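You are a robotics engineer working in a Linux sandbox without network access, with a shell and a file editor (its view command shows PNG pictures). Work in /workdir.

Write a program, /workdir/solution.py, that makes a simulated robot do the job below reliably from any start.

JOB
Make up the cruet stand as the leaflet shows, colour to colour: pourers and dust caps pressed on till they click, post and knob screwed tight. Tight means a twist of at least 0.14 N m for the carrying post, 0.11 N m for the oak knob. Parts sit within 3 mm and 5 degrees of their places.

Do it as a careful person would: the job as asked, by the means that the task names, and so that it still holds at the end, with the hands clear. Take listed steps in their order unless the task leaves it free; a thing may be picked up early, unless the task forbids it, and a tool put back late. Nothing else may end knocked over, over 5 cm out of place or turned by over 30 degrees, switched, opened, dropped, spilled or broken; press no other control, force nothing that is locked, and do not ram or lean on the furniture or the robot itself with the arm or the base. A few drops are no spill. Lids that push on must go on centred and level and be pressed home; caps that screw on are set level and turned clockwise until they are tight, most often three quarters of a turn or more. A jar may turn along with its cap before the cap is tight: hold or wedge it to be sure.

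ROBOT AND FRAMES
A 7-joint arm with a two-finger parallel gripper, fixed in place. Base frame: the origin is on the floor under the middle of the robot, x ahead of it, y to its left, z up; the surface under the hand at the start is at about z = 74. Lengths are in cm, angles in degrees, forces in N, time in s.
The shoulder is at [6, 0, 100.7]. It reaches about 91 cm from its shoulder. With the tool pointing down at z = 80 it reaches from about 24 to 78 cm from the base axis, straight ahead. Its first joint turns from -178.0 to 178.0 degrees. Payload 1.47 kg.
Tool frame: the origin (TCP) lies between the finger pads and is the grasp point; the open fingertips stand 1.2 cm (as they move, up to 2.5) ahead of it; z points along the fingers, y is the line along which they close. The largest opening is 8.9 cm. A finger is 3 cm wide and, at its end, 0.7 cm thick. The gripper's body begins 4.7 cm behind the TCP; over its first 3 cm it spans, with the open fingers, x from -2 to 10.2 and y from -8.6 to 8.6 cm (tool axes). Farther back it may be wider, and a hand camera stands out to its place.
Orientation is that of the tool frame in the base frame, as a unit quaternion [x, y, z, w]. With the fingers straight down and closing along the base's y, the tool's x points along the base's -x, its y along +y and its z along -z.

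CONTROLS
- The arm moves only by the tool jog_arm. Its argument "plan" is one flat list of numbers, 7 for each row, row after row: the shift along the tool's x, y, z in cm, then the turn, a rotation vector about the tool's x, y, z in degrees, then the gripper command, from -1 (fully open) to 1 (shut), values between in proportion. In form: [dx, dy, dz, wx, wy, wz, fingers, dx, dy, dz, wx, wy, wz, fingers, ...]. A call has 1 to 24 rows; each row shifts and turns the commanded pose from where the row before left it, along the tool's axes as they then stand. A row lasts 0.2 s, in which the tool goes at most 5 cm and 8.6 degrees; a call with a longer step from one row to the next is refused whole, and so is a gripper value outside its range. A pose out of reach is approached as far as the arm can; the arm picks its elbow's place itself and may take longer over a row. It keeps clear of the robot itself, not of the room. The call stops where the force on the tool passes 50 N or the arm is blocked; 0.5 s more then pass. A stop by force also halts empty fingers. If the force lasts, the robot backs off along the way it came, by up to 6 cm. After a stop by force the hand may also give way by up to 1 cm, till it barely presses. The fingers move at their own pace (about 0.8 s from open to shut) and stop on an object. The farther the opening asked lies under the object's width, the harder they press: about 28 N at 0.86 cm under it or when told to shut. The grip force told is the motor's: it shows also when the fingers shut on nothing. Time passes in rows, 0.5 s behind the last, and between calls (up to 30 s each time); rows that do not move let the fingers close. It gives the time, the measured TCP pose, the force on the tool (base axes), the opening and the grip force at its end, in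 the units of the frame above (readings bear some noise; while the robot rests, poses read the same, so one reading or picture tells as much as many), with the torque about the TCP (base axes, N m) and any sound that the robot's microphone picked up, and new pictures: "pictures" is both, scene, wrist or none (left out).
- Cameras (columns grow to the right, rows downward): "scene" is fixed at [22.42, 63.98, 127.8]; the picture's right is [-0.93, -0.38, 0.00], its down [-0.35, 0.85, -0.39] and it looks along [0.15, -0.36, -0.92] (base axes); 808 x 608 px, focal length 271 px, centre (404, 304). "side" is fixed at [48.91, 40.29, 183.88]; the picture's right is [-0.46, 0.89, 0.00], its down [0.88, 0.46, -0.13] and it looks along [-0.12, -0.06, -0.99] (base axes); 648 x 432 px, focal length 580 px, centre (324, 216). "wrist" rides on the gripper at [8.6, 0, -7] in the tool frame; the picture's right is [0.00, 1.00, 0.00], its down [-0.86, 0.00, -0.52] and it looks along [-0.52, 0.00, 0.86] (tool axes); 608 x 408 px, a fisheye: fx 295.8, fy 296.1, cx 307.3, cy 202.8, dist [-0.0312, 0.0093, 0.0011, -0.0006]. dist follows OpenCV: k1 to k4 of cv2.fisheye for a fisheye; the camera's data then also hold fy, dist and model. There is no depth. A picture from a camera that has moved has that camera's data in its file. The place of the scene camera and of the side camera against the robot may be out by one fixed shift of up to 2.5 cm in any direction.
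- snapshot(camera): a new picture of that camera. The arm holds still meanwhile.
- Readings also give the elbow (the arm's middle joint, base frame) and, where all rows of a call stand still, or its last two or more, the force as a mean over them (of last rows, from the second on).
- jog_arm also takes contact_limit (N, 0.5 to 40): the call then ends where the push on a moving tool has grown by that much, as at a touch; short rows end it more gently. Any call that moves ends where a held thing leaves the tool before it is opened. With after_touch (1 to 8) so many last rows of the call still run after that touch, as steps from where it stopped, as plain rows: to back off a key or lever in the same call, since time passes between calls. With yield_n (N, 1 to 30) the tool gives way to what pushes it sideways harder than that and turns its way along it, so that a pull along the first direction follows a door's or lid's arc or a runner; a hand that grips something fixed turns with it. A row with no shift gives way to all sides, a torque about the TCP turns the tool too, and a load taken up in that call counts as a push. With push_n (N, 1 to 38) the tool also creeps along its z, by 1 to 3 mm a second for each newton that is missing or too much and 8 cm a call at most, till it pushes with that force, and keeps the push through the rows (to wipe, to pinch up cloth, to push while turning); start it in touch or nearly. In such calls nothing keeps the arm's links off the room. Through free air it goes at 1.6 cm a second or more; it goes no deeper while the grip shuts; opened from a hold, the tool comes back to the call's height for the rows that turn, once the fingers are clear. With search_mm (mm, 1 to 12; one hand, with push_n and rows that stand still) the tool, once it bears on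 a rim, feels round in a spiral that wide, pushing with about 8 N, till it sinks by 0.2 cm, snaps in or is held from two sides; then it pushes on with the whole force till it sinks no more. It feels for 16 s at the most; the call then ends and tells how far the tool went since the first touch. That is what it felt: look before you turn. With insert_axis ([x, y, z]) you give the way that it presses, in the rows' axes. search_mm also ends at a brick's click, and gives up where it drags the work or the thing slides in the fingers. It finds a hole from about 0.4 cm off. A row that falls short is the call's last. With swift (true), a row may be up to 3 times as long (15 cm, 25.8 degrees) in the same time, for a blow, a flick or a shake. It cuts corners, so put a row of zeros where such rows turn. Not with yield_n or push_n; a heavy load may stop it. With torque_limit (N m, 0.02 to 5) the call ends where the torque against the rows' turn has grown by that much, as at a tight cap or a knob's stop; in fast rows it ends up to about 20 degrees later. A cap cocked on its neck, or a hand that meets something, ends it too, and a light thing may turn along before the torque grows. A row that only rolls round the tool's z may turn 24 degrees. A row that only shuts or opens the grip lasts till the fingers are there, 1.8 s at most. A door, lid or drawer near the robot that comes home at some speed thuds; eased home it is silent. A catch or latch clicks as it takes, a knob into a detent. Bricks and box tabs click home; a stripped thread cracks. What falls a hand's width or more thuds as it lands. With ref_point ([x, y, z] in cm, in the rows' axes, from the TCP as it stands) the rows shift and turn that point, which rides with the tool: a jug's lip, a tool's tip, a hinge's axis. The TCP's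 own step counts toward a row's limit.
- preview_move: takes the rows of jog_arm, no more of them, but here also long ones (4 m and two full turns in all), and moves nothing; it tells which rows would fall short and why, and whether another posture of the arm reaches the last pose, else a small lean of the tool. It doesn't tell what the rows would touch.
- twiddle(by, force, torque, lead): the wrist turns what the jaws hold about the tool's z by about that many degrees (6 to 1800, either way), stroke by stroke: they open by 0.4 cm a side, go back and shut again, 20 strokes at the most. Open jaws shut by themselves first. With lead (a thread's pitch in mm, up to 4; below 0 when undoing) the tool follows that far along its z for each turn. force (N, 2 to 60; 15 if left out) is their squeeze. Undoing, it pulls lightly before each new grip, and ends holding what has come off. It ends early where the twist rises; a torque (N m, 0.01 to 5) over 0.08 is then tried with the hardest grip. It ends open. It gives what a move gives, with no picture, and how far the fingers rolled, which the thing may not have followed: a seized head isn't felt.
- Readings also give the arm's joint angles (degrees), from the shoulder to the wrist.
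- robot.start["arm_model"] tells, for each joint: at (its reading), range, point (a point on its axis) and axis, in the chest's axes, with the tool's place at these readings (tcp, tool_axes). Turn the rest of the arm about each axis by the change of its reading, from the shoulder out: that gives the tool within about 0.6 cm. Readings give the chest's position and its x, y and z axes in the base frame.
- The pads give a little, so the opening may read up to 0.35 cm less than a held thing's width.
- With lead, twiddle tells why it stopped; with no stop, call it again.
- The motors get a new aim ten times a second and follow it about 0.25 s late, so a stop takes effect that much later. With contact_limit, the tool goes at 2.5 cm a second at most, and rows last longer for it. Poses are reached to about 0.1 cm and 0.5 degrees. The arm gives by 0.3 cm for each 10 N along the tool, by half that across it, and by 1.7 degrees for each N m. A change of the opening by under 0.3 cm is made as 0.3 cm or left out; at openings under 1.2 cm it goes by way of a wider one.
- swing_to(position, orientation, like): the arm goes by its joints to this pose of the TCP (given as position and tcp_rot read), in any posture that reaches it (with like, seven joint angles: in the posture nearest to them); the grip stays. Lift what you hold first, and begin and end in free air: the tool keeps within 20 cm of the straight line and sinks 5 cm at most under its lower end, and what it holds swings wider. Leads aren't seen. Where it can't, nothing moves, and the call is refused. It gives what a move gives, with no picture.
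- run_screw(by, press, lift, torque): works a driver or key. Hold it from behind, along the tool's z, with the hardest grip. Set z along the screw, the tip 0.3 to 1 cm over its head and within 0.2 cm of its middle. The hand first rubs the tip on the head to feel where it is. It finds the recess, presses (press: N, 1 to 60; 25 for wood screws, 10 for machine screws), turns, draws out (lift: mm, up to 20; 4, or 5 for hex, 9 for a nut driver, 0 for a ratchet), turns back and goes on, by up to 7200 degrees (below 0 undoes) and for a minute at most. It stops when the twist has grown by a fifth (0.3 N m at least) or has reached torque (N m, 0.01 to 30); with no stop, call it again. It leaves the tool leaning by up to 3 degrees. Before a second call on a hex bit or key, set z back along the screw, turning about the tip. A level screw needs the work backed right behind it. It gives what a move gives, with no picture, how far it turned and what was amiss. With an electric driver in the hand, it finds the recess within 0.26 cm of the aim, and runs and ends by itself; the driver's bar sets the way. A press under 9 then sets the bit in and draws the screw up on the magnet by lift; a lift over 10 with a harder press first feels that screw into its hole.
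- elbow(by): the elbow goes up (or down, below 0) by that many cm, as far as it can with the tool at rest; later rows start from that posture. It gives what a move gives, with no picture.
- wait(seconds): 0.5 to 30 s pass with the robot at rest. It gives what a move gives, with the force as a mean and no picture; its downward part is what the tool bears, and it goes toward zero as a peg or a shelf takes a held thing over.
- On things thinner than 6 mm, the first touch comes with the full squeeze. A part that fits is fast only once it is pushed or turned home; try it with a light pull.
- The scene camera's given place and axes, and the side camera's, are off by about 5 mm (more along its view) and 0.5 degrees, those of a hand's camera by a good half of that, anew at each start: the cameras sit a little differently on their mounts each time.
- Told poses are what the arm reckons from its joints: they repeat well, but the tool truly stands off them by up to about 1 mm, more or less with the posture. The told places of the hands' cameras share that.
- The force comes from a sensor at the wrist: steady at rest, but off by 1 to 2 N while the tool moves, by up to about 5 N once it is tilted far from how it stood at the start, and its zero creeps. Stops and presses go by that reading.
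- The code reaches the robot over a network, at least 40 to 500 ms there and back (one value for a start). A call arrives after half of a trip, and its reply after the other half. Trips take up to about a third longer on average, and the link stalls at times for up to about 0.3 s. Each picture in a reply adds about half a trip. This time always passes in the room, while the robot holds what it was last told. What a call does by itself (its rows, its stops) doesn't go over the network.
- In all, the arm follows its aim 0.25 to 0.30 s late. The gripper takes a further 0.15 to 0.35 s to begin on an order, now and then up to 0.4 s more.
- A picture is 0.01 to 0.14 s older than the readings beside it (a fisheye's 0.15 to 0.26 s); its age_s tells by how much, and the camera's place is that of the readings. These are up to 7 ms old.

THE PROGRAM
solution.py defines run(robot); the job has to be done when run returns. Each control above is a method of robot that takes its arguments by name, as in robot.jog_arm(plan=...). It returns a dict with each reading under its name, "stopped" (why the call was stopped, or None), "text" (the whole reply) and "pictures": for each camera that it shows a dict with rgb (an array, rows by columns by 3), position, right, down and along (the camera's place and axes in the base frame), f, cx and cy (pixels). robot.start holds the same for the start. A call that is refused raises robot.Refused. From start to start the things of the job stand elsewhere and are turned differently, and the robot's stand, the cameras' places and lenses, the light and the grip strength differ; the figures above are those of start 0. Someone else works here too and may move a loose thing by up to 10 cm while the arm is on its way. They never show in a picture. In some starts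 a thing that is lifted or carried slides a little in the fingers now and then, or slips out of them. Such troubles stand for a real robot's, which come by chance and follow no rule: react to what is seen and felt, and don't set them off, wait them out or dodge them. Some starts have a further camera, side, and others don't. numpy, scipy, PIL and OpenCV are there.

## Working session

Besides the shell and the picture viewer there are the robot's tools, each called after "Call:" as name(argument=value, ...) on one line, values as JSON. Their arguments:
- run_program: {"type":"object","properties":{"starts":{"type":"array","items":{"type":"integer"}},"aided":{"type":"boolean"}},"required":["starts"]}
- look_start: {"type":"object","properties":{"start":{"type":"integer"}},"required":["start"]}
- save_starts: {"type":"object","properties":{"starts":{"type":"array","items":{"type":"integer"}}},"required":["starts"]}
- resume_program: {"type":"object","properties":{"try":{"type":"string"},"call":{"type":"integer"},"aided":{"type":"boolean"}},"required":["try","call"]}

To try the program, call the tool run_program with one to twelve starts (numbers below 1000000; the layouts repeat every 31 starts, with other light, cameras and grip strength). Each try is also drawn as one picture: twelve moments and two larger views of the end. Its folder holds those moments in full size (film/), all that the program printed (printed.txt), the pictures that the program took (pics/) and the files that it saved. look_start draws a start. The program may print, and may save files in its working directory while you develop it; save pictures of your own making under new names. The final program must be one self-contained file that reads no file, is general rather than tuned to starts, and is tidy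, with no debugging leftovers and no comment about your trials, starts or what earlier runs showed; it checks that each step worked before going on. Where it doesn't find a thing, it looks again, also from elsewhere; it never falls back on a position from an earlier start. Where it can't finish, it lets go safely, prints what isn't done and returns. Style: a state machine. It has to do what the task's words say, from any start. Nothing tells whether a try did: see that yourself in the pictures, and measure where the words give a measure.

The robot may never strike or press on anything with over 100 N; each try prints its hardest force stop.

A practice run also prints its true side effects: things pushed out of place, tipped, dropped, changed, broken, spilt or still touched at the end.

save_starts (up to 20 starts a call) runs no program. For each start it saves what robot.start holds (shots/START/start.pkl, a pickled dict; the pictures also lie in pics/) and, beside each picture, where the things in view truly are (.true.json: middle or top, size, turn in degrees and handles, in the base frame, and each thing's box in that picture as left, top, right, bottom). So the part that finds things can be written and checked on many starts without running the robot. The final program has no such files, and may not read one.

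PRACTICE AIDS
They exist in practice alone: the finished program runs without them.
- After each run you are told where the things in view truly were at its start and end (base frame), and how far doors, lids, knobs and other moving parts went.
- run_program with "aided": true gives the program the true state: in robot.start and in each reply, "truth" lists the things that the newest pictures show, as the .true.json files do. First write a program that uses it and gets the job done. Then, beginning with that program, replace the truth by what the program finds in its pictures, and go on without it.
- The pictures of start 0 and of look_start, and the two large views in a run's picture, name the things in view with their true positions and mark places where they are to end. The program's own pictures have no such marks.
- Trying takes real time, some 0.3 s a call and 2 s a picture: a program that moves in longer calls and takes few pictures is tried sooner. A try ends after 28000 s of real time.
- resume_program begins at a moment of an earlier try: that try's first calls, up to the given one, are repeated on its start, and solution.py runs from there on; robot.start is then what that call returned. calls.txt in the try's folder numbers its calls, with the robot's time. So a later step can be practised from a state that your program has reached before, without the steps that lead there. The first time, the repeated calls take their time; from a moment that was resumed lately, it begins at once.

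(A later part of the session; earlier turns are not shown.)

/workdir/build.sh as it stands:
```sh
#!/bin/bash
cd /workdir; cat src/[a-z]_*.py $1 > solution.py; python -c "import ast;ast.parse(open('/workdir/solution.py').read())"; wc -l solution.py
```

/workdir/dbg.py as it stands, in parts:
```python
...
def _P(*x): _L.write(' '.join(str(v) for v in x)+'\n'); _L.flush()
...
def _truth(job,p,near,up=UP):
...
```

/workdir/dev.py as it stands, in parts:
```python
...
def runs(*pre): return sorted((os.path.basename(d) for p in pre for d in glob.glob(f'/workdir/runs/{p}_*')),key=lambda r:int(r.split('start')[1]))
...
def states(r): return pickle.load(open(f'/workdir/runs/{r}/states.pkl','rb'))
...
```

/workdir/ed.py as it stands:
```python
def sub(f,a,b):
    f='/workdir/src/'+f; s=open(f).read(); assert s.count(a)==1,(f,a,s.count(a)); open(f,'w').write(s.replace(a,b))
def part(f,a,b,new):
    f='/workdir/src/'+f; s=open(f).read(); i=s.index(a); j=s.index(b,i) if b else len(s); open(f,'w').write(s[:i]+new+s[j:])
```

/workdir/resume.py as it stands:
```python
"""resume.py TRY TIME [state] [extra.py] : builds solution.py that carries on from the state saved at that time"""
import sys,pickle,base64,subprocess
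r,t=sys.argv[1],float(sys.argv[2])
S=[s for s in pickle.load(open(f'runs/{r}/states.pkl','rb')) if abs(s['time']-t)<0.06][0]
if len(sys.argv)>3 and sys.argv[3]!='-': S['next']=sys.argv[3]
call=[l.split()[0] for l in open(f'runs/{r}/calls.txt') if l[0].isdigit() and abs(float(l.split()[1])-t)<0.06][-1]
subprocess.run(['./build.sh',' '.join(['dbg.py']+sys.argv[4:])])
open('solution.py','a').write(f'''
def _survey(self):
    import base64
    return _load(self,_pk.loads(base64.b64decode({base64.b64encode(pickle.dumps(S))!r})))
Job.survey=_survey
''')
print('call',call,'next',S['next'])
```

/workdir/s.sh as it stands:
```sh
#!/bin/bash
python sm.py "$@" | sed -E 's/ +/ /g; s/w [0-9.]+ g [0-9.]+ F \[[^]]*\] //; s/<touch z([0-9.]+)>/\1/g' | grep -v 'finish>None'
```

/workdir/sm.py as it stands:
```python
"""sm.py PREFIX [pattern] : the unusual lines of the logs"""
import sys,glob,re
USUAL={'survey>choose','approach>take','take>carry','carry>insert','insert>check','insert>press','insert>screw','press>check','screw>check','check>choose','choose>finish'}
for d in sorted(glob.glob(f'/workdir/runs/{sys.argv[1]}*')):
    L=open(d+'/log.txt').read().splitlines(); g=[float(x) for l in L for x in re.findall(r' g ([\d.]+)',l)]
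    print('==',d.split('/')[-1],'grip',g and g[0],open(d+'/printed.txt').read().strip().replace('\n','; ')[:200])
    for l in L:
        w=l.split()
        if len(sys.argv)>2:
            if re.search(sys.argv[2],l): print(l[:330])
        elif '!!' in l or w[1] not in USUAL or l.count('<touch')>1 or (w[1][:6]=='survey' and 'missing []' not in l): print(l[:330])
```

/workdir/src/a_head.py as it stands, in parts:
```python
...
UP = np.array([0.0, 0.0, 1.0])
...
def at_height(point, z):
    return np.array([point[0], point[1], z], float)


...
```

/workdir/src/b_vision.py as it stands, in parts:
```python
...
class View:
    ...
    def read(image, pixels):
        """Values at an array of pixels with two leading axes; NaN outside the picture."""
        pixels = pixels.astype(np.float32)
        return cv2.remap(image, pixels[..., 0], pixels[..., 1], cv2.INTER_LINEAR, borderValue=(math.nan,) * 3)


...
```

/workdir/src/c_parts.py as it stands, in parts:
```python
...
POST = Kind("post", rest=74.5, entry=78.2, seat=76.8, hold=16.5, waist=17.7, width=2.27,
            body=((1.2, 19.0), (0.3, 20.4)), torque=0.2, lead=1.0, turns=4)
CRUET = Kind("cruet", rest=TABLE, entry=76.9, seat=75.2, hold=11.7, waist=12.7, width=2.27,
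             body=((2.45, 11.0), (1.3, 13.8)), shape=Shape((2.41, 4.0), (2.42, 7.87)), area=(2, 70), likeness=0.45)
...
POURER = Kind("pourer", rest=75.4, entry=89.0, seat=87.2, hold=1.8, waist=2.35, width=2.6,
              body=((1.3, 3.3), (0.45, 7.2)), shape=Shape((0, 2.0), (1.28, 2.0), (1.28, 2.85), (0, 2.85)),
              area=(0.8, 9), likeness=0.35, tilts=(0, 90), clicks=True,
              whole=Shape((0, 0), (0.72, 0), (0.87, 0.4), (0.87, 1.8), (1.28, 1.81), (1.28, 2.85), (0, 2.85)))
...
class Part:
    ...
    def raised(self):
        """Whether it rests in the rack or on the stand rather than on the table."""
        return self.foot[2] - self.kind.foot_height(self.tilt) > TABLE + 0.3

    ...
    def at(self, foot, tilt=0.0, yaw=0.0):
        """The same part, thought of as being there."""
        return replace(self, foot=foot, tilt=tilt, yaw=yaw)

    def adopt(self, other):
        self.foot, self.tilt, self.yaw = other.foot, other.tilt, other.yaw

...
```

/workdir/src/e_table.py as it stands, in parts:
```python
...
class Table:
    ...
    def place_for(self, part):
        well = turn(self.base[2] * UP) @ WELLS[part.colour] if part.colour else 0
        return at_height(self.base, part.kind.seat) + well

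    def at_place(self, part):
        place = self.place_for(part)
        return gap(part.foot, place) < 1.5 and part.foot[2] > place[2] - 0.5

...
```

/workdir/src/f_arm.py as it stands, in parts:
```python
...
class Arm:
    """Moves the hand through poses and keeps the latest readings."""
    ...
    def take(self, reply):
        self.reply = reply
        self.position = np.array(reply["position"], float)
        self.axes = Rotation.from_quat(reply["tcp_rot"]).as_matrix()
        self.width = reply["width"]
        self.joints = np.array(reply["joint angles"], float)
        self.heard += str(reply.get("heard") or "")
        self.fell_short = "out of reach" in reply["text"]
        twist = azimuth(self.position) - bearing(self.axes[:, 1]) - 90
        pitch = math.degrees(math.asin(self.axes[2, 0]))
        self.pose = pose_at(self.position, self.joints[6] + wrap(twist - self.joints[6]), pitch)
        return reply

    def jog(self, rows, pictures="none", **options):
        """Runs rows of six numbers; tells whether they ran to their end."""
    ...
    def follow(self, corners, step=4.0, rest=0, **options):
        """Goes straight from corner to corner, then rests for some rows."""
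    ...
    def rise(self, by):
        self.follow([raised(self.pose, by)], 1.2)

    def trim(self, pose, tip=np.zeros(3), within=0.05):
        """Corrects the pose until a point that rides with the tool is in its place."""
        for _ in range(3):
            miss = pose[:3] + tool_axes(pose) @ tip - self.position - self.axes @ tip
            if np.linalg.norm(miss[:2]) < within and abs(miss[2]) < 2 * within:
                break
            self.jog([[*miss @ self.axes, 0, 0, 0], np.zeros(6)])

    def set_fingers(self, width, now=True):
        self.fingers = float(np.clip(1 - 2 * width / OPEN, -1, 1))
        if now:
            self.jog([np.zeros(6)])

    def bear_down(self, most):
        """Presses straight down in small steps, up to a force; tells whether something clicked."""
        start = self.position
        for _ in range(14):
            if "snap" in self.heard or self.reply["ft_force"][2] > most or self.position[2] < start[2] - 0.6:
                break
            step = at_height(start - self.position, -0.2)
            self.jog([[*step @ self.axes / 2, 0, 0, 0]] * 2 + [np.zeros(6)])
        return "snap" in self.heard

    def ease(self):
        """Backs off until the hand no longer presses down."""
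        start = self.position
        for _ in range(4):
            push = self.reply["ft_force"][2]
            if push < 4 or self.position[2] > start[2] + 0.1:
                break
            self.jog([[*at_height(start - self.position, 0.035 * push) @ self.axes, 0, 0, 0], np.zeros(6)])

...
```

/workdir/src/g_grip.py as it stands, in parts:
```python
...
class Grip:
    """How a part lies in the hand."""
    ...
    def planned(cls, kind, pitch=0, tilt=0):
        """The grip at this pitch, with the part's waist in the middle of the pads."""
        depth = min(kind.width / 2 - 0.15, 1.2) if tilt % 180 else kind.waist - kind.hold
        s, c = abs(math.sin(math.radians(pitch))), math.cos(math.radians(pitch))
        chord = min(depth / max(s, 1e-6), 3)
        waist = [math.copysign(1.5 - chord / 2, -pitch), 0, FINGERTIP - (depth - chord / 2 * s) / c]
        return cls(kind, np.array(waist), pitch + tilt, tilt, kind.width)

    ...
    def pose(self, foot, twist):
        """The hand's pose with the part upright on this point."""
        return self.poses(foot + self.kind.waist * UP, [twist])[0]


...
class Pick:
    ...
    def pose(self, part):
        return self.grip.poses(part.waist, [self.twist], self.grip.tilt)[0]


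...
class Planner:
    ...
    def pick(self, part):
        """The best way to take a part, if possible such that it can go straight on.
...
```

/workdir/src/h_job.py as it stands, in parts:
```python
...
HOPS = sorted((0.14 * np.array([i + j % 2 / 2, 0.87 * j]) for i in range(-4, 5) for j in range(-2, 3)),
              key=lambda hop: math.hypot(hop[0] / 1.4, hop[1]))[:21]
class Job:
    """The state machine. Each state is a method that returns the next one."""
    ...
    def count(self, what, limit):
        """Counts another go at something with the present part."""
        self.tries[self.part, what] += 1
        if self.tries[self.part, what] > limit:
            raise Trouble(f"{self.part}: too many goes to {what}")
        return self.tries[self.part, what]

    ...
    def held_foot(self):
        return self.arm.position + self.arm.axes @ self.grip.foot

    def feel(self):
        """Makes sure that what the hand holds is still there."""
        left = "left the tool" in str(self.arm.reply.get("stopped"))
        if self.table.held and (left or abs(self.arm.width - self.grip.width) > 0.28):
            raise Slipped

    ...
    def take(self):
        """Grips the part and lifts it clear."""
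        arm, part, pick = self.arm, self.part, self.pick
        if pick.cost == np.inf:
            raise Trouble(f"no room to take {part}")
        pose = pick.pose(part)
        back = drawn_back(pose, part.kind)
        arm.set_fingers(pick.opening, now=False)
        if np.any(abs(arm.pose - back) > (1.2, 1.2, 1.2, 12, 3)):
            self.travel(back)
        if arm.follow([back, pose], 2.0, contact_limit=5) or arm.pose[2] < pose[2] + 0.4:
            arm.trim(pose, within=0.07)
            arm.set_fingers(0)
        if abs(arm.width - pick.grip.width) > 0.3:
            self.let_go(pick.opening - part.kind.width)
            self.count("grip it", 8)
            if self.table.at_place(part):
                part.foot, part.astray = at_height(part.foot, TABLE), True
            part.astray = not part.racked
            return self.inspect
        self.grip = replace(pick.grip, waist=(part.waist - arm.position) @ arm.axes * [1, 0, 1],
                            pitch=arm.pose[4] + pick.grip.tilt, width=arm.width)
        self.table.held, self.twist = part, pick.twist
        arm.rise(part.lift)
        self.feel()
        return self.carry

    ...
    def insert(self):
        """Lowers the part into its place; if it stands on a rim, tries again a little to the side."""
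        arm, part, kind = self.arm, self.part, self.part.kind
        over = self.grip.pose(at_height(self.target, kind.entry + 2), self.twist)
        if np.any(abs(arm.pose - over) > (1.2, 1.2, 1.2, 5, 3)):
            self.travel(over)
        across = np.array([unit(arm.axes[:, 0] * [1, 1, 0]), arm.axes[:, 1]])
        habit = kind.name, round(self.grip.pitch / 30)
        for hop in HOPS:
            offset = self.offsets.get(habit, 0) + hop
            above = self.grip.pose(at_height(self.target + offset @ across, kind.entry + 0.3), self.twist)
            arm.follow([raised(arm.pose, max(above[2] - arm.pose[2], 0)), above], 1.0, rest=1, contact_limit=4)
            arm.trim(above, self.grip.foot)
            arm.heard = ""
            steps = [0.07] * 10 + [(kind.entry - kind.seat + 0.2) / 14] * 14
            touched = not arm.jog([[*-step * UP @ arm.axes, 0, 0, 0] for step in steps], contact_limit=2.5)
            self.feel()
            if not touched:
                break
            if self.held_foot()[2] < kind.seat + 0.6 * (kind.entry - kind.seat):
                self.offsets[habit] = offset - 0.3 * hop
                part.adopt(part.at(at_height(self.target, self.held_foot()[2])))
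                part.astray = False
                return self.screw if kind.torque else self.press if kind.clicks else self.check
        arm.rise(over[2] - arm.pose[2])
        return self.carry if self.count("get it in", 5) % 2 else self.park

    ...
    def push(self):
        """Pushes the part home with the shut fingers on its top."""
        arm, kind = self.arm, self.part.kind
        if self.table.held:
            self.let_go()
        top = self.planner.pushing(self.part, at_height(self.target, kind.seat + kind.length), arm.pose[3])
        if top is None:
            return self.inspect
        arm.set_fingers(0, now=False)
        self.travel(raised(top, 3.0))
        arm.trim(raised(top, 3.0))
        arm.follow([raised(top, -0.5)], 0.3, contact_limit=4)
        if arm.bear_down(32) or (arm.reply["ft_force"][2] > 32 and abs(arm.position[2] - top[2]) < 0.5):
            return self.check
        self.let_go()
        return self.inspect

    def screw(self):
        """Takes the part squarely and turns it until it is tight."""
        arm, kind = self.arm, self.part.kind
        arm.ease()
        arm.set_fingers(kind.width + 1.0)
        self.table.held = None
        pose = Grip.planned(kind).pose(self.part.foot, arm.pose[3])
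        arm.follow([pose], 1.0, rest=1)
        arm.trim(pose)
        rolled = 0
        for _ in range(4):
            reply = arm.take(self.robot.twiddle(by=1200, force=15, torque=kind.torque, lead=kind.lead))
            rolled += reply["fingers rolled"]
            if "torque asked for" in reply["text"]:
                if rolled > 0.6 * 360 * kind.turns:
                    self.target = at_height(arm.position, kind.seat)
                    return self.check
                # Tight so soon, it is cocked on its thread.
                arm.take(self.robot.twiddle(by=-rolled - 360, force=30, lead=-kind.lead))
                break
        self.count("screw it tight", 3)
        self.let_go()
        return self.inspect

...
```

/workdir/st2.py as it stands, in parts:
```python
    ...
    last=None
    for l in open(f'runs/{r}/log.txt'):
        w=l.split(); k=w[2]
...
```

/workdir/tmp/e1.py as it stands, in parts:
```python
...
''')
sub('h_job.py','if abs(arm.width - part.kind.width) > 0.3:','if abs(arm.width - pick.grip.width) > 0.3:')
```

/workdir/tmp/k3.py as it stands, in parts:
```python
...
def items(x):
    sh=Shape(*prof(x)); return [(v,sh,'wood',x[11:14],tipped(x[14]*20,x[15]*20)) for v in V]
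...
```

View /workdir/runs/027_start33/film.png

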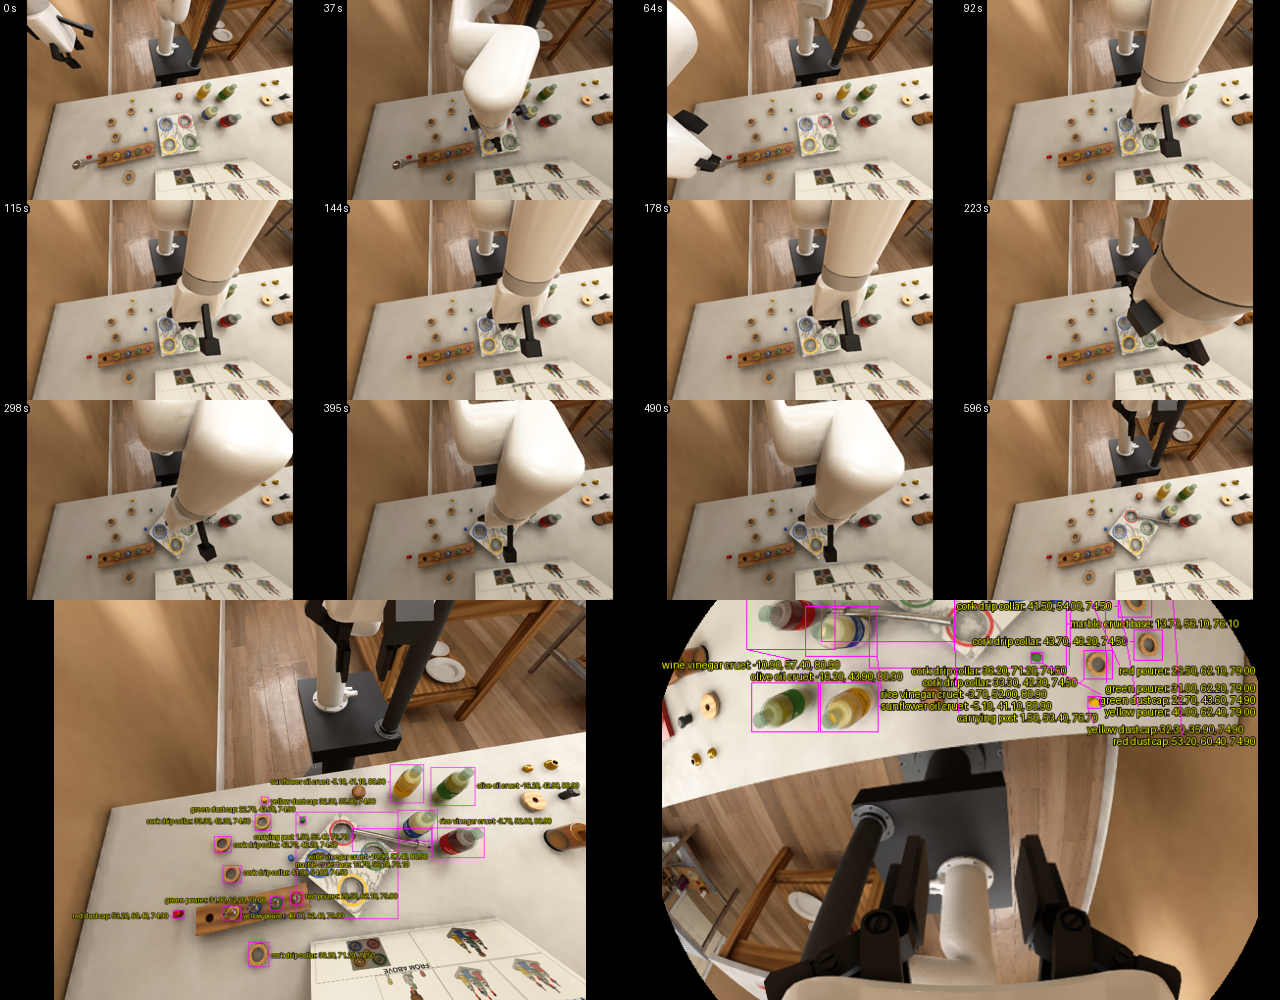

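```bash
cd /workdir; head -6 runs/027_start33/log.txt | cut -c1-420; grep -h 'carry>insert' runs/02[2-7]*/log.txt | grep -o 'insert [a-z]* .*err \[[^]]*\]' | sed -E 's/q3.*err//' | awk '{z=$NF; gsub(/\]/,"",z); if(z=="") z=$(NF-1); if (z+0<-0.25) print}'; grep -h 'insert>.* post' runs/02[2-7]*/log.txt | cut -c1-170 | head -40
```

```text
t50.5 survey>choose None q3 -66 n16 cpu11 fix [-0.38 -0.17 -0.49  0.2  -0.02  0.02] base [12.37 57.68 -2.31] missing []
t64.2 approach>take post q3 -6 n3 cpu0 pitch 16.0 twist 0 cost 4.4 foot [45.42 62.58 74.5 ] err [-0.12  0.02  0.  ] tilt 0
t71.0 take>carry post q3 -8 n3 cpu0 w 2.36 g 27.8 F [-0.2, -0.3, -1.6] foot [45.47 62.47 77.74] err [-0.04 -0.02 -0.04] tilt 0
t75.1 carry>insert post q3 6 n1 cpu0 w 2.36 g 28.4 F [-0.3, -0.3, -1.4] foot [12.37 57.75 80.35] err [-0.08  0.02 -0.05] tilt 0 aim [0. 0.] tw 0.0 P 16
t211.6 insert>carry post q3 11 n99 cpu0 w 2.2 g 28.0 F [0.8, -2.4, -11.7] foot [12.42 57.03 79.16] err [ 0.12  0.06 -1.46] tilt 0 !! <touch z97.76> <touch z97.74> <touch z97.75> <touch z97.77> <touch z97.74> <touch z97.76> <touch z97.81> <touch z97.8> <touch z97.78> <touch z97.77> <touch z97.78> <touch z97.78> <touch z97.83> <touch z97.82> <touch z97.8> <touch z97.79> <touch z97.84> <touch z97.95> <touch z97.77> <tou
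t212.8 carry post EXC !! Slipped() [ 12.36  56.87 100.82  -0.42  17.99] [-0.1, -0.1, -0.7] 0.0 <!! stopped in row 1: the held thing left the tool; the commanded pose is now the measured one [12.36, 56.87, 100.82] [-0.1, -0.1, -0.7]>
t85.1 insert>screw post q3 8 n2 cpu0 w 2.2 g 27.7 F [1.9, 2.8, -2.4] foot [50.55 36.35 77.22] err [ 0.05  0.05 -0.02] tilt 0 <touch z96.17>
t78.6 insert>screw post q3 9 n5 cpu0 w 2.32 g 28.0 F [0.3, 0.6, -1.8] foot [ 5.7  55.62 77.23] err [ 0.04 -0.03 -0.03] tilt 0 <touch z96.48>
t80.1 insert>screw post q3 8 n3 cpu0 w 2.32 g 27.3 F [0.0, -0.2, -0.2] foot [ 7.87 51.17 77.22] err [-0.01  0.03 -0.02] tilt 0 <touch z96.35>
t81.2 insert>screw post q3 11 n5 cpu0 w 2.33 g 27.9 F [0.1, 0.5, -0.1] foot [ 4.33 49.18 77.21] err [-0.02 -0.07 -0.01] tilt 0 <touch z96.4>
t82.5 insert>screw post q3 8 n3 cpu0 w 2.24 g 26.6 F [-2.7, 0.5, -1.9] foot [ 7.67 51.25 77.22] err [ 0.06 -0.07 -0.02] tilt 0 <touch z96.32>
t81.2 insert>screw post q3 8 n3 cpu0 w 2.33 g 28.4 F [0.1, -0.6, -0.5] foot [ 4.37 49.23 77.25] err [-0.04 -0.06 -0.05] tilt 0 <touch z96.47>
t79.8 insert>screw post q3 -13 n3 cpu0 w 2.24 g 24.7 F [2.7, 0.8, -2.4] foot [48.13  9.57 77.25] err [-0.03 -0.06 -0.05] tilt 0 <touch z96.23>
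t91.2 insert>screw post q3 7 n5 cpu0 w 2.38 g 25.9 F [0.6, -0.5, 0.0] foot [12.   48.97 77.25] err [ 0.01  0.05 -0.05] tilt 0 <touch z96.59>
t81.8 insert>screw post q3 8 n2 cpu0 w 2.2 g 26.8 F [-0.3, -0.4, -0.4] foot [ 7.82 51.24 77.27] err [ 0.01 -0.05 -0.07] tilt 0 <touch z96.38>
t83.3 insert>screw post q3 11 n4 cpu0 w 2.33 g 27.6 F [-0.4, -0.1, -0.6] foot [ 4.35 49.14 77.22] err [-0.03  0.02 -0.02] tilt 0 <touch z96.41>
t79.1 insert>screw post q3 -14 n3 cpu0 w 2.2 g 24.4 F [-0.8, -0.1, -0.3] foot [47.87  9.43 77.23] err [ 0.1   0.02 -0.03] tilt 0 <touch z96.3>
t88.2 insert>screw post q3 7 n3 cpu0 w 2.38 g 25.9 F [0.3, -0.2, -2.3] foot [11.99 48.93 77.25] err [ 0.01  0.08 -0.05] tilt 0 <touch z96.57>
t80.4 insert>screw post q3 8 n3 cpu0 w 2.23 g 27.7 F [-1.5, -2.8, 0.6] foot [35.33 41.47 77.25] err [ 0.13  0.09 -0.05] tilt 0 <touch z96.28>
t79.0 insert>screw post q3 4 n3 cpu0 w 2.35 g 27.9 F [0.0, -0.2, -0.6] foot [ 6.12 57.92 77.24] err [ 0.06 -0.05 -0.04] tilt 0 <touch z96.47>
t211.6 insert>carry post q3 11 n99 cpu0 w 2.2 g 28.0 F [0.8, -2.4, -11.7] foot [12.42 57.03 79.16] err [ 0.12  0.06 -1.46] tilt 0 !! <touch z97.76> <touch z97.74> <touch 
t272.6 insert>screw post q3 10 n3 cpu0 w 2.2 g 28.0 F [0.1, -0.5, 0.5] foot [13.84 55.96 76.49] err [-0.15 -0.86  0.31] tilt 1 !! <touch z95.49>
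t81.1 insert>screw post q3 4 n3 cpu0 w 2.21 g 28.0 F [-1.2, -1.4, 0.1] foot [47.94  9.51 77.24] err [ 0.01 -0.04 -0.04] tilt 0 <touch z96.2>
t81.6 insert>screw post q3 1 n5 cpu0 w 2.31 g 28.5 F [0.5, 1.5, -1.1] foot [34.95 40.79 77.3 ] err [-0.11 -0.09 -0.1 ] tilt 0 <touch z96.49>
t83.6 insert>screw post q3 11 n5 cpu0 w 2.35 g 28.1 F [-2.8, 0.1, -1.9] foot [ 1.84 49.66 77.23] err [ 0.05 -0.07 -0.03] tilt 0 <touch z96.23>
t76.2 insert>screw post q3 -3 n5 cpu0 w 2.23 g 27.8 F [2.3, -1.3, -1.8] foot [ 4.06 44.59 77.26] err [-0.08  0.1  -0.06] tilt 0 <touch z96.3>
t85.9 insert>screw post q3 11 n2 cpu0 w 2.39 g 27.9 F [-1.5, -1.5, -0.9] foot [54.26 12.79 77.23] err [ 0.13  0.01 -0.03] tilt 0 <touch z96.39>
t80.1 insert>screw post q3 7 n3 cpu0 w 2.37 g 27.9 F [0.7, 1.1, -1.4] foot [11.97 49.06 77.25] err [ 0.03  0.04 -0.04] tilt 0 <touch z96.57>
t76.0 insert>screw post q3 5 n4 cpu0 w 2.19 g 26.6 F [1.1, -3.1, -0.5] foot [ 1.96 54.01 77.22] err [-0.11  0.13 -0.02] tilt 0 <touch z96.27>
t83.3 insert>screw post q3 -3 n3 cpu0 w 2.24 g 28.2 F [-0.4, -0.4, -0.2] foot [38.8  43.63 77.24] err [ 0.01 -0.08 -0.04] tilt 0 <touch z96.26>
t78.7 insert>screw post q3 4 n3 cpu0 w 2.31 g 28.0 F [-0.3, -1.0, 0.5] foot [41.73 10.34 77.22] err [ 0.1   0.1  -0.02] tilt 0 <touch z96.23>
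```

```bash
cd /workdir; cat > tmp/hk.py <<'E'
_jog=Arm.jog; _J=[None]
def _j(self,rows,pictures='none',**o):
    r=_jog(self,rows,'wrist',**o); job=_J[0]
    if job and job.table.held:
        T=self.reply.get('truth') or []; b=[t for t in T if 'base' in t['name']]
        _P(f"t{self.reply['time']}",len(rows),self.pose,'w',self.width,self.reply['ft_force'],self.reply['torque'],job.held_foot(),_truth(job,job.part,job.held_foot(),self.axes@job.grip.up),b and b[0]['centre'])
        if self.reply['time']>100: raise SystemExit
    return r
Arm.jog=_j
_ins=Job.insert
def _i(self): _J[0]=self; return _ins(self)
_i.__name__='insert'; Job.insert=_i
E
python resume.py 027_start33 75.1 - tmp/hk.py; sed -n 22,34p runs/027_start33/calls.txt
```

```text
1687 solution.py
call 22 next insert
22 75.1 s jog_arm
23 77.4 s jog_arm
24 78.9 s jog_arm
25 80.5 s jog_arm
26 81.6 s jog_arm
27 82.7 s jog_arm
28 83.9 s jog_arm
29 86.2 s jog_arm
30 88.0 s jog_arm
31 89.2 s jog_arm
32 90.3 s jog_arm
33 91.5 s jog_arm
34 93.1 s jog_arm
```

Call:
resume_program(try="027_start33", call=22, aided=true)

```text
start 33: the program ran to its end; ended at 101 s after 18 calls; force stops 0; side effects: caddy post is still touched; picture: runs/028_start33/film.png
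truly, at the start (base frame, cm): marble cruet base middle [12.3, 57.7, 76.1], turned -2.0 degrees; olive oil cruet middle [-16.2, 43.9, 80.9], turned -164.0 degrees; cork drip collar middle [36.2, 71.2, 74.5], turned 93.0 degrees; sunflower oil cruet middle [-5.1, 41.1, 80.9], turned 86.0 degrees; cork drip collar middle [33.3, 42.3, 74.5], turned -130.0 degrees; wine vinegar cruet middle [-10.9, 57.4, 80.9], turned 149.0 degrees; cork drip collar middle [43.7, 46.2, 74.5], turned 81.0 degrees; rice vinegar cruet middle [-3.6, 52.4, 80.9], turned 90.0 degrees; cork drip collar middle [41.5, 54.0, 74.5], turned 20.0 degrees; carrying post middle [45.3, 62.6, 84.7], turned -88.0 degrees; green pourer middle [31.0, 62.2, 79.0], turned 2.0 degrees; green dust cap middle [22.7, 43.6, 74.9], turned 111.0 degrees; yellow pourer middle [40.0, 62.5, 79.0], turned 2.0 degrees; yellow dust cap middle [32.3, 35.9, 74.9], turned 164.0 degrees; red pourer middle [26.5, 62.1, 79.0], turned 2.0 degrees; red dust cap middle [53.2, 60.4, 74.9], turned 119.0 degrees
truly, at the end (base frame, cm): marble cruet base middle [12.3, 57.7, 76.2], turned -2.0 degrees; olive oil cruet middle [-16.2, 43.9, 80.9], turned -164.0 degrees; cork drip collar middle [36.2, 71.2, 74.5], turned 93.0 degrees; sunflower oil cruet middle [-5.1, 41.1, 80.9], turned 86.0 degrees; cork drip collar middle [33.3, 42.3, 74.5], turned -130.0 degrees; wine vinegar cruet middle [-10.9, 57.4, 80.9], turned 149.0 degrees; cork drip collar middle [43.7, 46.2, 74.5], turned 81.0 degrees; rice vinegar cruet middle [-3.6, 52.4, 80.9], turned 90.0 degrees; cork drip collar middle [41.5, 54.0, 74.5], turned 20.0 degrees; carrying post middle [12.3, 57.6, 87.5], turned -74.0 degrees; green pourer middle [31.0, 62.2, 79.0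], turned 2.0 degrees; green dust cap middle [22.7, 43.6, 74.9], turned 111.0 degrees; yellow pourer middle [40.0, 62.4, 79.0], turned 2.0 degrees; yellow dust cap middle [32.3, 35.9, 74.9], turned 164.0 degrees; red pourer middle [26.5, 62.1, 79.0], turned 2.0 degrees; red dust cap middle [53.2, 60.4, 74.9], turned 119.0 degrees
```

```bash
cd /workdir; cut -c1-260 runs/028_start33/log.txt
```

```text
t77.3 5 [12.31 57.27 97.8   0.26 16.2 ] w 2.36 [-0.3, -0.2, -1.3] [0.0, -0.05, -0.02] [12.34 57.65 78.47] err [-0.05 -0.08  0.03] tilt 0 [12.3, 57.7, 76.1]
t78.5 2 [12.25 57.39 97.9   0.16 16.28] w 2.2 [-3.2, -0.3, 0.8] [-0.04, -0.09, 0.0] [12.26 57.8  78.57] err [ 0.02 -0.11 -1.37] tilt 0 !! [12.3, 57.7, 76.1]
t79.8 2 [12.25 57.37 97.9  -0.09 16.53] w 2.2 [-4.2, 2.8, 0.0] [0.0, -0.1, -0.03] [12.25 57.86 78.57] err [ 0.02 -0.13 -1.37] tilt 0 !! [12.3, 57.7, 76.1]
t81.0 2 [12.26 57.36 97.9  -0.21 16.67] w 2.2 [-5.7, 5.1, 0.4] [0.02, -0.04, -0.02] [12.21 57.91 78.57] err [ 0.04 -0.15 -1.37] tilt 0 !! [12.3, 57.7, 76.1]
t82.7 24 [12.25 57.37 97.9  -0.19 16.75] w 2.2 [-1.4, 0.0, -0.1] [-0.03, -0.08, -0.02] [12.23 57.94 78.57] err [ 0.03 -0.17 -1.37] tilt 0 !! [12.3, 57.7, 76.1]
t84.4 4 [12.24 57.35 97.9  -0.27 16.84] w 2.2 [-0.9, 0.7, 0.0] [-0.02, -0.05, -0.05] [12.2  57.95 78.57] err [ 0.06 -0.16 -1.37] tilt 0 !! [12.3, 57.7, 76.1]
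t85.6 2 [12.26 57.18 97.94 -0.39 17.33] w 2.2 [-2.0, 6.6, 0.0] [0.13, -0.05, -0.02] [12.23 57.95 78.62] err [ 0.03 -0.17 -1.32] tilt 0 !! [12.3, 57.7, 76.1]
t86.9 2 [12.24 56.89 98.02 -0.58 17.89] w 2.2 [-3.7, 8.1, 1.7] [0.29, 0.0, -0.02] [12.2  57.85 78.71] err [ 0.06 -0.07 -1.3 ] tilt 1 !! [12.3, 57.7, 76.2]
t88.1 2 [12.24 56.67 98.09 -0.84 18.07] w 2.2 [-5.8, 8.8, 4.0] [0.31, 0.02, 0.02] [12.21 57.69 78.78] err [ 0.05 -0.08 -1.38] tilt 2 !! [12.3, 57.7, 76.3]
t89.8 24 [12.23 56.82 98.03 -0.82 18.07] w 2.2 [-0.7, 5.6, -1.3] [-0.01, -0.04, -0.03] [12.2  57.84 78.72] err [ 0.06 -0.13 -1.32] tilt 1 !! [12.3, 57.7, 76.3]
t91.5 4 [12.24 57.31 97.9  -0.08 16.77] w 2.2 [-2.4, 3.1, 0.1] [0.21, -0.05, -0.01] [12.27 57.88 78.57] err [ 0.02 -0.11 -1.37] tilt 0 !! [12.3, 57.7, 76.1]
t92.7 2 [12.25 57.32 97.9  -0.1  16.69] w 2.2 [-3.6, 3.1, 0.5] [0.13, -0.09, 0.02] [12.25 57.87 78.57] err [ 0.02 -0.11 -1.37] tilt 0 !! [12.3, 57.7, 76.1]
t94.0 2 [12.25 57.32 97.9  -0.26 16.69] w 2.2 [-4.6, 3.3, 0.4] [0.11, -0.09, -0.01] [12.26 57.87 78.57] err [ 0.02 -0.11 -1.37] tilt 0 !! [12.3, 57.7, 76.1]
t95.2 2 [12.27 57.32 97.91 -0.28 16.69] w 2.2 [-6.6, 3.4, 1.7] [0.09, -0.04, -0.01] [12.28 57.87 78.58] err [ 0.   -0.11 -1.38] tilt 0 !! [12.3, 57.7, 76.1]
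t96.8 24 [12.24 57.33 97.9  -0.33 16.68] w 2.2 [-1.3, 0.2, 0.2] [0.03, -0.06, -0.02] [12.25 57.87 78.57] err [ 0.03 -0.12 -1.37] tilt 0 !! [12.3, 57.7, 76.1]
t98.5 4 [12.23 57.32 97.9   0.17 16.6 ] w 2.2 [-0.6, 2.0, 1.2] [0.21, -0.06, 0.02] [12.25 57.83 78.57] err [ 0.03 -0.09 -1.37] tilt 0 !! [12.3, 57.7, 76.1]
t99.7 2 [12.25 57.23 97.92  0.15 16.78] w 2.2 [-0.9, 6.6, 0.3] [0.22, -0.09, -0.01] [12.27 57.81 78.59] err [ 0.01 -0.03 -1.39] tilt 0 !! [12.3, 57.7, 76.1]
t101.0 2 [12.23 57.11 97.95  0.16 17.03] w 2.2 [-0.8, 7.8, 2.3] [0.23, -0.07, 0.0] [12.29 57.77 78.63] err [ 0.02 -0.05 -1.33] tilt 1 !! [12.3, 57.7, 76.2]
t101.0 insert post EXC !! SystemExit() [12.23 57.11 97.95  0.16 17.03] [-0.8, 7.8, 2.3] 2.2 <touch z97.9> <touch z97.9> <touch z98.03> <touch z97.9>
```

```bash
cd /workdir; cat > tmp/e2.py <<'E'
from ed import *
sub('f_arm.py','''    def trim(self''','''    def tug(self, by):
        """Rises a little. If what it holds is caught, it comes back down and tells so."""
        before = self.reply["ft_force"][2]
        for step in (0.35, by - 0.35):
            self.jog([[*step / 2 * UP @ self.axes, 0, 0, 0]] * 2 + [np.zeros(6)])
            if self.reply["ft_force"][2] < min(before, 0) - 5:
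                self.follow([raised(self.pose, -2)], 0.1, contact_limit=before - self.reply["ft_force"][2])
                return True
        return False

    def trim(self''')
part('h_job.py','''        habit = kind.name, round''','''        arm.rise(over[2] - arm.pose[2])''','''        habit, level = (kind.name, round(self.grip.pitch / 30)), kind.entry + 0.3
        for hop in HOPS:
            offset = self.offsets.get(habit, 0) + hop
            above = self.grip.pose(at_height(self.target + offset @ across, level), self.twist)
            if arm.follow([above], 1.0, rest=1, contact_limit=4):
                arm.trim(above, self.grip.foot)
            arm.heard = ""
            steps = [0.07] * 10 + [(kind.entry - kind.seat + 0.2) / 14] * 14
            touched = not arm.jog([[*-step * UP @ arm.axes, 0, 0, 0] for step in steps], contact_limit=2.5)
            self.feel()
            if not touched:
                break
            reached = self.held_foot()[2]
            level = max(level, reached + 0.35)
            if reached < kind.seat + 0.6 * (kind.entry - kind.seat) or arm.tug(level - reached):
                self.offsets[habit] = offset - 0.3 * hop
                part.adopt(part.at(self.target))
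                part.astray = False
                return self.screw if kind.torque else self.press if kind.clicks else self.check
''')
sub('h_job.py','''        pose = Grip.planned(kind).pose(self.part.foot, arm.pose[3])''','''        pose = Grip.planned(kind).pose(at_height(self.part.foot, kind.seat + kind.turns * kind.lead / 10), arm.pose[3])''')
sub('h_job.py','''        self.table.held, self.twist = part, pick.twist
''','''        self.table.held, self.twist = part, pick.twist
        if part.kind.torque and self.table.at_place(part) and arm.tug(0.7):
            return self.screw
''')
E
./p tmp/e2.py; python resume.py 027_start33 75.1
```

```text
1689 solution.py
call 22 next insert
```

```bash
cd /workdir; grep -h 'carry>insert' runs/027*/log.txt | sed -E 's/.*insert ([a-z]+) .* F \[[^,]*, [^,]*, ([^]]*)\].*/\1 \2/' | awk '{if(!($1 in a)||$2<a[$1])a[$1]=$2; if(!($1 in b)||$2>b[$1])b[$1]=$2} END{for(k in a)print k,a[k],b[k]}'; cat > tmp/e3.py <<'E'
from ed import *
part('f_arm.py','    def tug(self','    def trim(self','''    def tug(self, by, free):
        """Rises a little. If the pull grows well beyond the free reading, it comes back and tells so."""
        start = self.position
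        for step in (0.35, by - 0.35):
            self.jog([[*step / 2 * UP @ self.axes, 0, 0, 0]] * 2 + [np.zeros(6)])
            if self.push < free - 5:
                self.jog([[*(start - self.position) @ self.axes, 0, 0, 0], np.zeros(6)])
                return True
        return False

''')
sub('f_arm.py','''        self.width = reply["width"]
''','''        self.width, self.push = reply["width"], reply["ft_force"][2]
''')
sub('f_arm.py','self.reply["ft_force"][2] > most','self.push > most')
sub('f_arm.py','''            push = self.reply["ft_force"][2]
            if push < 4''','''            if self.push < 4''')
sub('f_arm.py','0.035 * push','0.035 * self.push')
sub('h_job.py','arm.reply["ft_force"][2] > 32','arm.push > 32')
sub('h_job.py','habit, level = (kind.name, round(self.grip.pitch / 30)), kind.entry + 0.3','habit, level, free = (kind.name, round(self.grip.pitch / 30)), kind.entry + 0.3, arm.push')
sub('h_job.py','arm.tug(level - reached)','arm.tug(level - reached, free)')
sub('h_job.py','arm.tug(0.7)','arm.tug(0.7, arm.push)')
E
./p tmp/e3.py; python resume.py 027_start33 75.1
```

```text
cap -1.0 1.0
cruet -3.3 -1.9
knob -1.2 0.5
pourer -0.8 0.8
post -1.8 -1.0
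collar -0.7 1.2
1688 solution.py
call 22 next insert
```

Call:
resume_program(try="027_start33", call=22, aided=true)

```text
start 33: the program ran to its end; ended at 968 s after 301 calls; force stops 0; side effects: none; picture: runs/029_start33/film.png
truly, at the start (base frame, cm): marble cruet base middle [12.3, 57.7, 76.1], turned -2.0 degrees; olive oil cruet middle [-16.2, 43.9, 80.9], turned -164.0 degrees; cork drip collar middle [36.2, 71.2, 74.5], turned 93.0 degrees; sunflower oil cruet middle [-5.1, 41.1, 80.9], turned 86.0 degrees; cork drip collar middle [33.3, 42.3, 74.5], turned -130.0 degrees; wine vinegar cruet middle [-10.9, 57.4, 80.9], turned 149.0 degrees; cork drip collar middle [43.7, 46.2, 74.5], turned 81.0 degrees; rice vinegar cruet middle [-3.6, 52.4, 80.9], turned 90.0 degrees; cork drip collar middle [41.5, 54.0, 74.5], turned 20.0 degrees; carrying post middle [45.3, 62.6, 84.7], turned -88.0 degrees; green pourer middle [31.0, 62.2, 79.0], turned 2.0 degrees; green dust cap middle [22.7, 43.6, 74.9], turned 111.0 degrees; yellow pourer middle [40.0, 62.5, 79.0], turned 2.0 degrees; yellow dust cap middle [32.3, 35.9, 74.9], turned 164.0 degrees; red pourer middle [26.5, 62.1, 79.0], turned 2.0 degrees; red dust cap middle [53.2, 60.4, 74.9], turned 119.0 degrees
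truly, at the end (base frame, cm): marble cruet base middle [12.3, 57.7, 76.1], turned -2.0 degrees; olive oil cruet middle [7.8, 62.7, 82.1], turned 168.0 degrees; cork drip collar middle [16.8, 52.9, 86.9], turned 104.0 degrees; sunflower oil cruet middle [17.2, 62.3, 82.1], turned 51.0 degrees; cork drip collar middle [7.3, 53.2, 86.9], turned -109.0 degrees; wine vinegar cruet middle [7.4, 53.3, 82.1], turned 122.0 degrees; cork drip collar middle [7.8, 62.6, 86.9], turned 118.0 degrees; rice vinegar cruet middle [16.8, 52.9, 82.1], turned 78.0 degrees; cork drip collar middle [17.2, 62.4, 86.9], turned 23.0 degrees; carrying post middle [12.3, 57.7, 87.0], turned -62.0 degrees; green pourer middle [7.8, 62.7, 90.8], turned 71.0 degrees; green dust cap middle [7.8, 62.7, 93.9], turned 131.0 degrees; yellow pourer middle [17.2, 62.3, 90.8], turned 12.0 degrees; yellow dust cap middle [17.2, 62.3, 93.9], turned -171.0 degrees; red pourer middle [7.4, 53.3, 90.8], turned 48.0 degrees; red dust cap middle [7.4, 53.3, 93.9], turned 165.0 degrees
```

```bash
cd /workdir; head -4 runs/029_start33/log.txt | cut -c1-330; ./s.sh 029
```

```text
t84.2 insert>screw post q3 7 n6 cpu0 w 2.36 g 28.4 F [-2.6, 0.4, -2.1] foot [12.23 57.72 77.24] err [ 0.04 -0.05 -0.04] tilt 0 <touch z96.57>
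t196.1 screw>check post q3 34 n7 cpu0  <rolled 1060.0 z95.97> <the twist at the wrist rose to the torque asked for [12.26, 57.8, 95.79] [0.2, -0.2, 0.1]> <rolled 353.0 z95.79>
t199.3 check>choose post q3 35 n2 cpu0 err [-0.1   0.01  0.  ] tilt 0
t206.3 approach>take cruet (yellow) q3 107 n3 cpu0 pitch 0 twist 0 cost 2.5 foot [-5.   41.02 74.  ] err [-0.1   0.08  0.  ] tilt 0
== 029_start33 grip 28.4 
t799.5 insert>screw knob q3 21 n38 cpu0 foot [12.12 57.56 96.51] 101.05 100.92 101.06 100.89 101.07 100.95 101.05 100.37
```

```bash
cd /workdir; cat > hook_slip.py <<'E'

# test only: parts are let go at a random row of their way; slides are imitated by a wrong belief
_rng=[None]; _plan={}; _JOB=[None]
_carry=Job.carry
def _c(self):
    p=self.part; _JOB[0]=self
    if _rng[0] is None: _rng[0]=np.random.default_rng(int(abs(self.table.base[0])*10)+_SEED)
    if p not in _plan:
        r=_rng[0]; _plan[p]=r.uniform(0.05,1.15) if r.random()<_DROP.get(p.kind.name,0) else None
        if _plan[p] is None and r.random()<_SLIDE.get(p.kind.name,0):
            d=r.uniform(0.4,1.0); self.grip.waist=self.grip.waist+d*self.grip.up; _P('t0 FAKE-SLIDE',p,round(d,2))
    n=_carry(self)
    if _plan[p] is not None and n.__name__=='insert':
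        self.arm.follow([raised(self.arm.pose,-1.2)],1.0); _let(self.arm,[]); self.feel()
    return n
_c.__name__='carry'; Job.carry=_c
_jog=Arm.jog
def _let(arm,rows):
    job=_JOB[0]; p=job.part; _plan[p]=None
    _P('t0 FORCED-SLIP',p,job.held_foot(),'place',job.table.place_for(p))
    arm.set_fingers(arm.width+0.8,now=False); _jog(arm,[np.array(r)*0.3 for r in rows[:2]]+[np.zeros(6)]*3)
    arm.rise(3 if p.kind in(POST,CRUET,POURER) else 1); arm.set_fingers(0)
    if arm.width<0.4: raise Slipped
def _j(self,rows,pictures='none',**o):
    job=_JOB[0]
    if job and job.table.held and _plan.get(job.part) is not None and _plan[job.part]<1 and len(rows)>5:
        k=max(1,int(_plan[job.part]*(len(rows)-2))); _jog(self,list(rows[:k])+[np.zeros(6)]); _let(self,rows[k:]); raise Slipped
    return _jog(self,rows,pictures,**o)
Arm.jog=_j
E
cat > tmp/opt.py <<'E'
_SEED=1; _DROP=dict(collar=0.3,pourer=0.3,cap=0.3,knob=0.5,cruet=0.1); _SLIDE=dict(post=0.6,knob=0.7,cap=0.2,pourer=0.2,cruet=0.2,collar=0.1)
E
./build.sh "dbg.py tmp/opt.py hook_slip.py"
cat > tmp/kn.py <<'E'
import glob,re,pickle,numpy as np
from dev import *
for r in runs('022','023','024','027','029'):
    L=open(f'runs/{r}/log.txt').read().splitlines(); SS=states(r)
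    for S in SS:
        if S['next']=='screw' and S['part']==17 :
            l=[x for x in L if 'insert>screw knob' in x][0]; c=[x for x in L if 'carry>insert knob' in x][-1]
            print(r,l.count('<touch'),{k:v.round(2) for k,v in S['job']['offsets'].items() if k[0]=='knob'},c[c.index(' aim'):])
E
./p tmp/kn.py
```

```text
1718 solution.py
024_start3 4 {('knob', 2): array([-0.05, -0.09])}  aim [0.08 0.08] tw -60.0 P 62 <see_held [-0.3  -0.    0.45 -1.65] [0.69]>
022_start12 1 {('knob', 1): array([0., 0.])}  aim [0.08 0.06] tw 0.0 P 20 <see_held [ 0.12 -0.01 -0.21 -0.33] [0.84]>
022_start17 9 {('knob', 0): array([-0.15,  0.09])}  aim [0.04 0.02] tw 0.0 P 0 <see_held [ 0.21 -0.01 -0.06 -0.73] [0.51]>
027_start31 5 {('knob', 0): array([-0.05,  0.09])}  aim [0.09 0.1 ] tw 0.0 P 0 <see_held [ 0.22 -0.04 -0.18  2.15] [0.55]>
027_start32 1 {('knob', 0): array([0., 0.])}  aim [-0.   -0.05] tw 0.0 P -0 <see_held [ 0.2  -0.03 -0.16  2.72] [0.64]>
029_start33 8 {('knob', 0): array([-0.15, -0.09])}  aim [-0.04  0.2 ] tw -30.0 P -0 <see_held [ 0.15  0.01 -0.17  3.24] [0.37]>
027_start34 1 {('knob', 0): array([0., 0.])}  aim [ 0.03 -0.07] tw 0.0 P -0 <see_held [ 0.09 -0.01 -0.11  1.98] [0.61]>
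027_start35 2 {('knob', 0): array([-0.1,  0. ])}  aim [0.01 0.02] tw 0.0 P -0 <see_held [ 0.24 -0.02 -0.07  2.09] [0.6]>
027_start36 1 {('knob', 0): array([0., 0.])}  aim [-0.04 -0.09] tw 0.0 P -0 <see_held [ 0.18  0.04 -0.18  1.93] [0.68]>
027_start37 2 {('knob', 0): array([-0.1,  0. ])}  aim [0.01 0.05] tw 0.0 P -0 <see_held [ 0.22 -0.06 -0.18  3.81] [0.6]>
027_start38 1 {('knob', 0): array([0., 0.])}  aim [-0.04 -0.1 ] tw 0.0 P 0 <see_held [ 0.1   0.01 -0.13  2.21] [0.6]>
027_start39 2 {('knob', 0): array([-0.1,  0. ])}  aim [-0.03  0.1 ] tw 0.0 P 0 <see_held [ 0.15  0.01 -0.14  2.18] [0.64]>
027_start40 2 {('knob', 0): array([-0.1,  0. ])}  aim [0.03 0.12] tw 0.0 P -0 <see_held [ 0.14  0.01 -0.16  2.29] [0.68]>
027_start41 1 {('knob', 0): array([0., 0.])}  aim [-0.01 -0.07] tw 0.0 P 0 <see_held [ 0.2   0.01 -0.18  2.23] [0.65]>
027_start42 1 {('knob', 0): array([0., 0.])}  aim [0.06 0.1 ] tw 0.0 P 0 <see_held [ 0.17  0.   -0.12  2.59] [0.53]>
```

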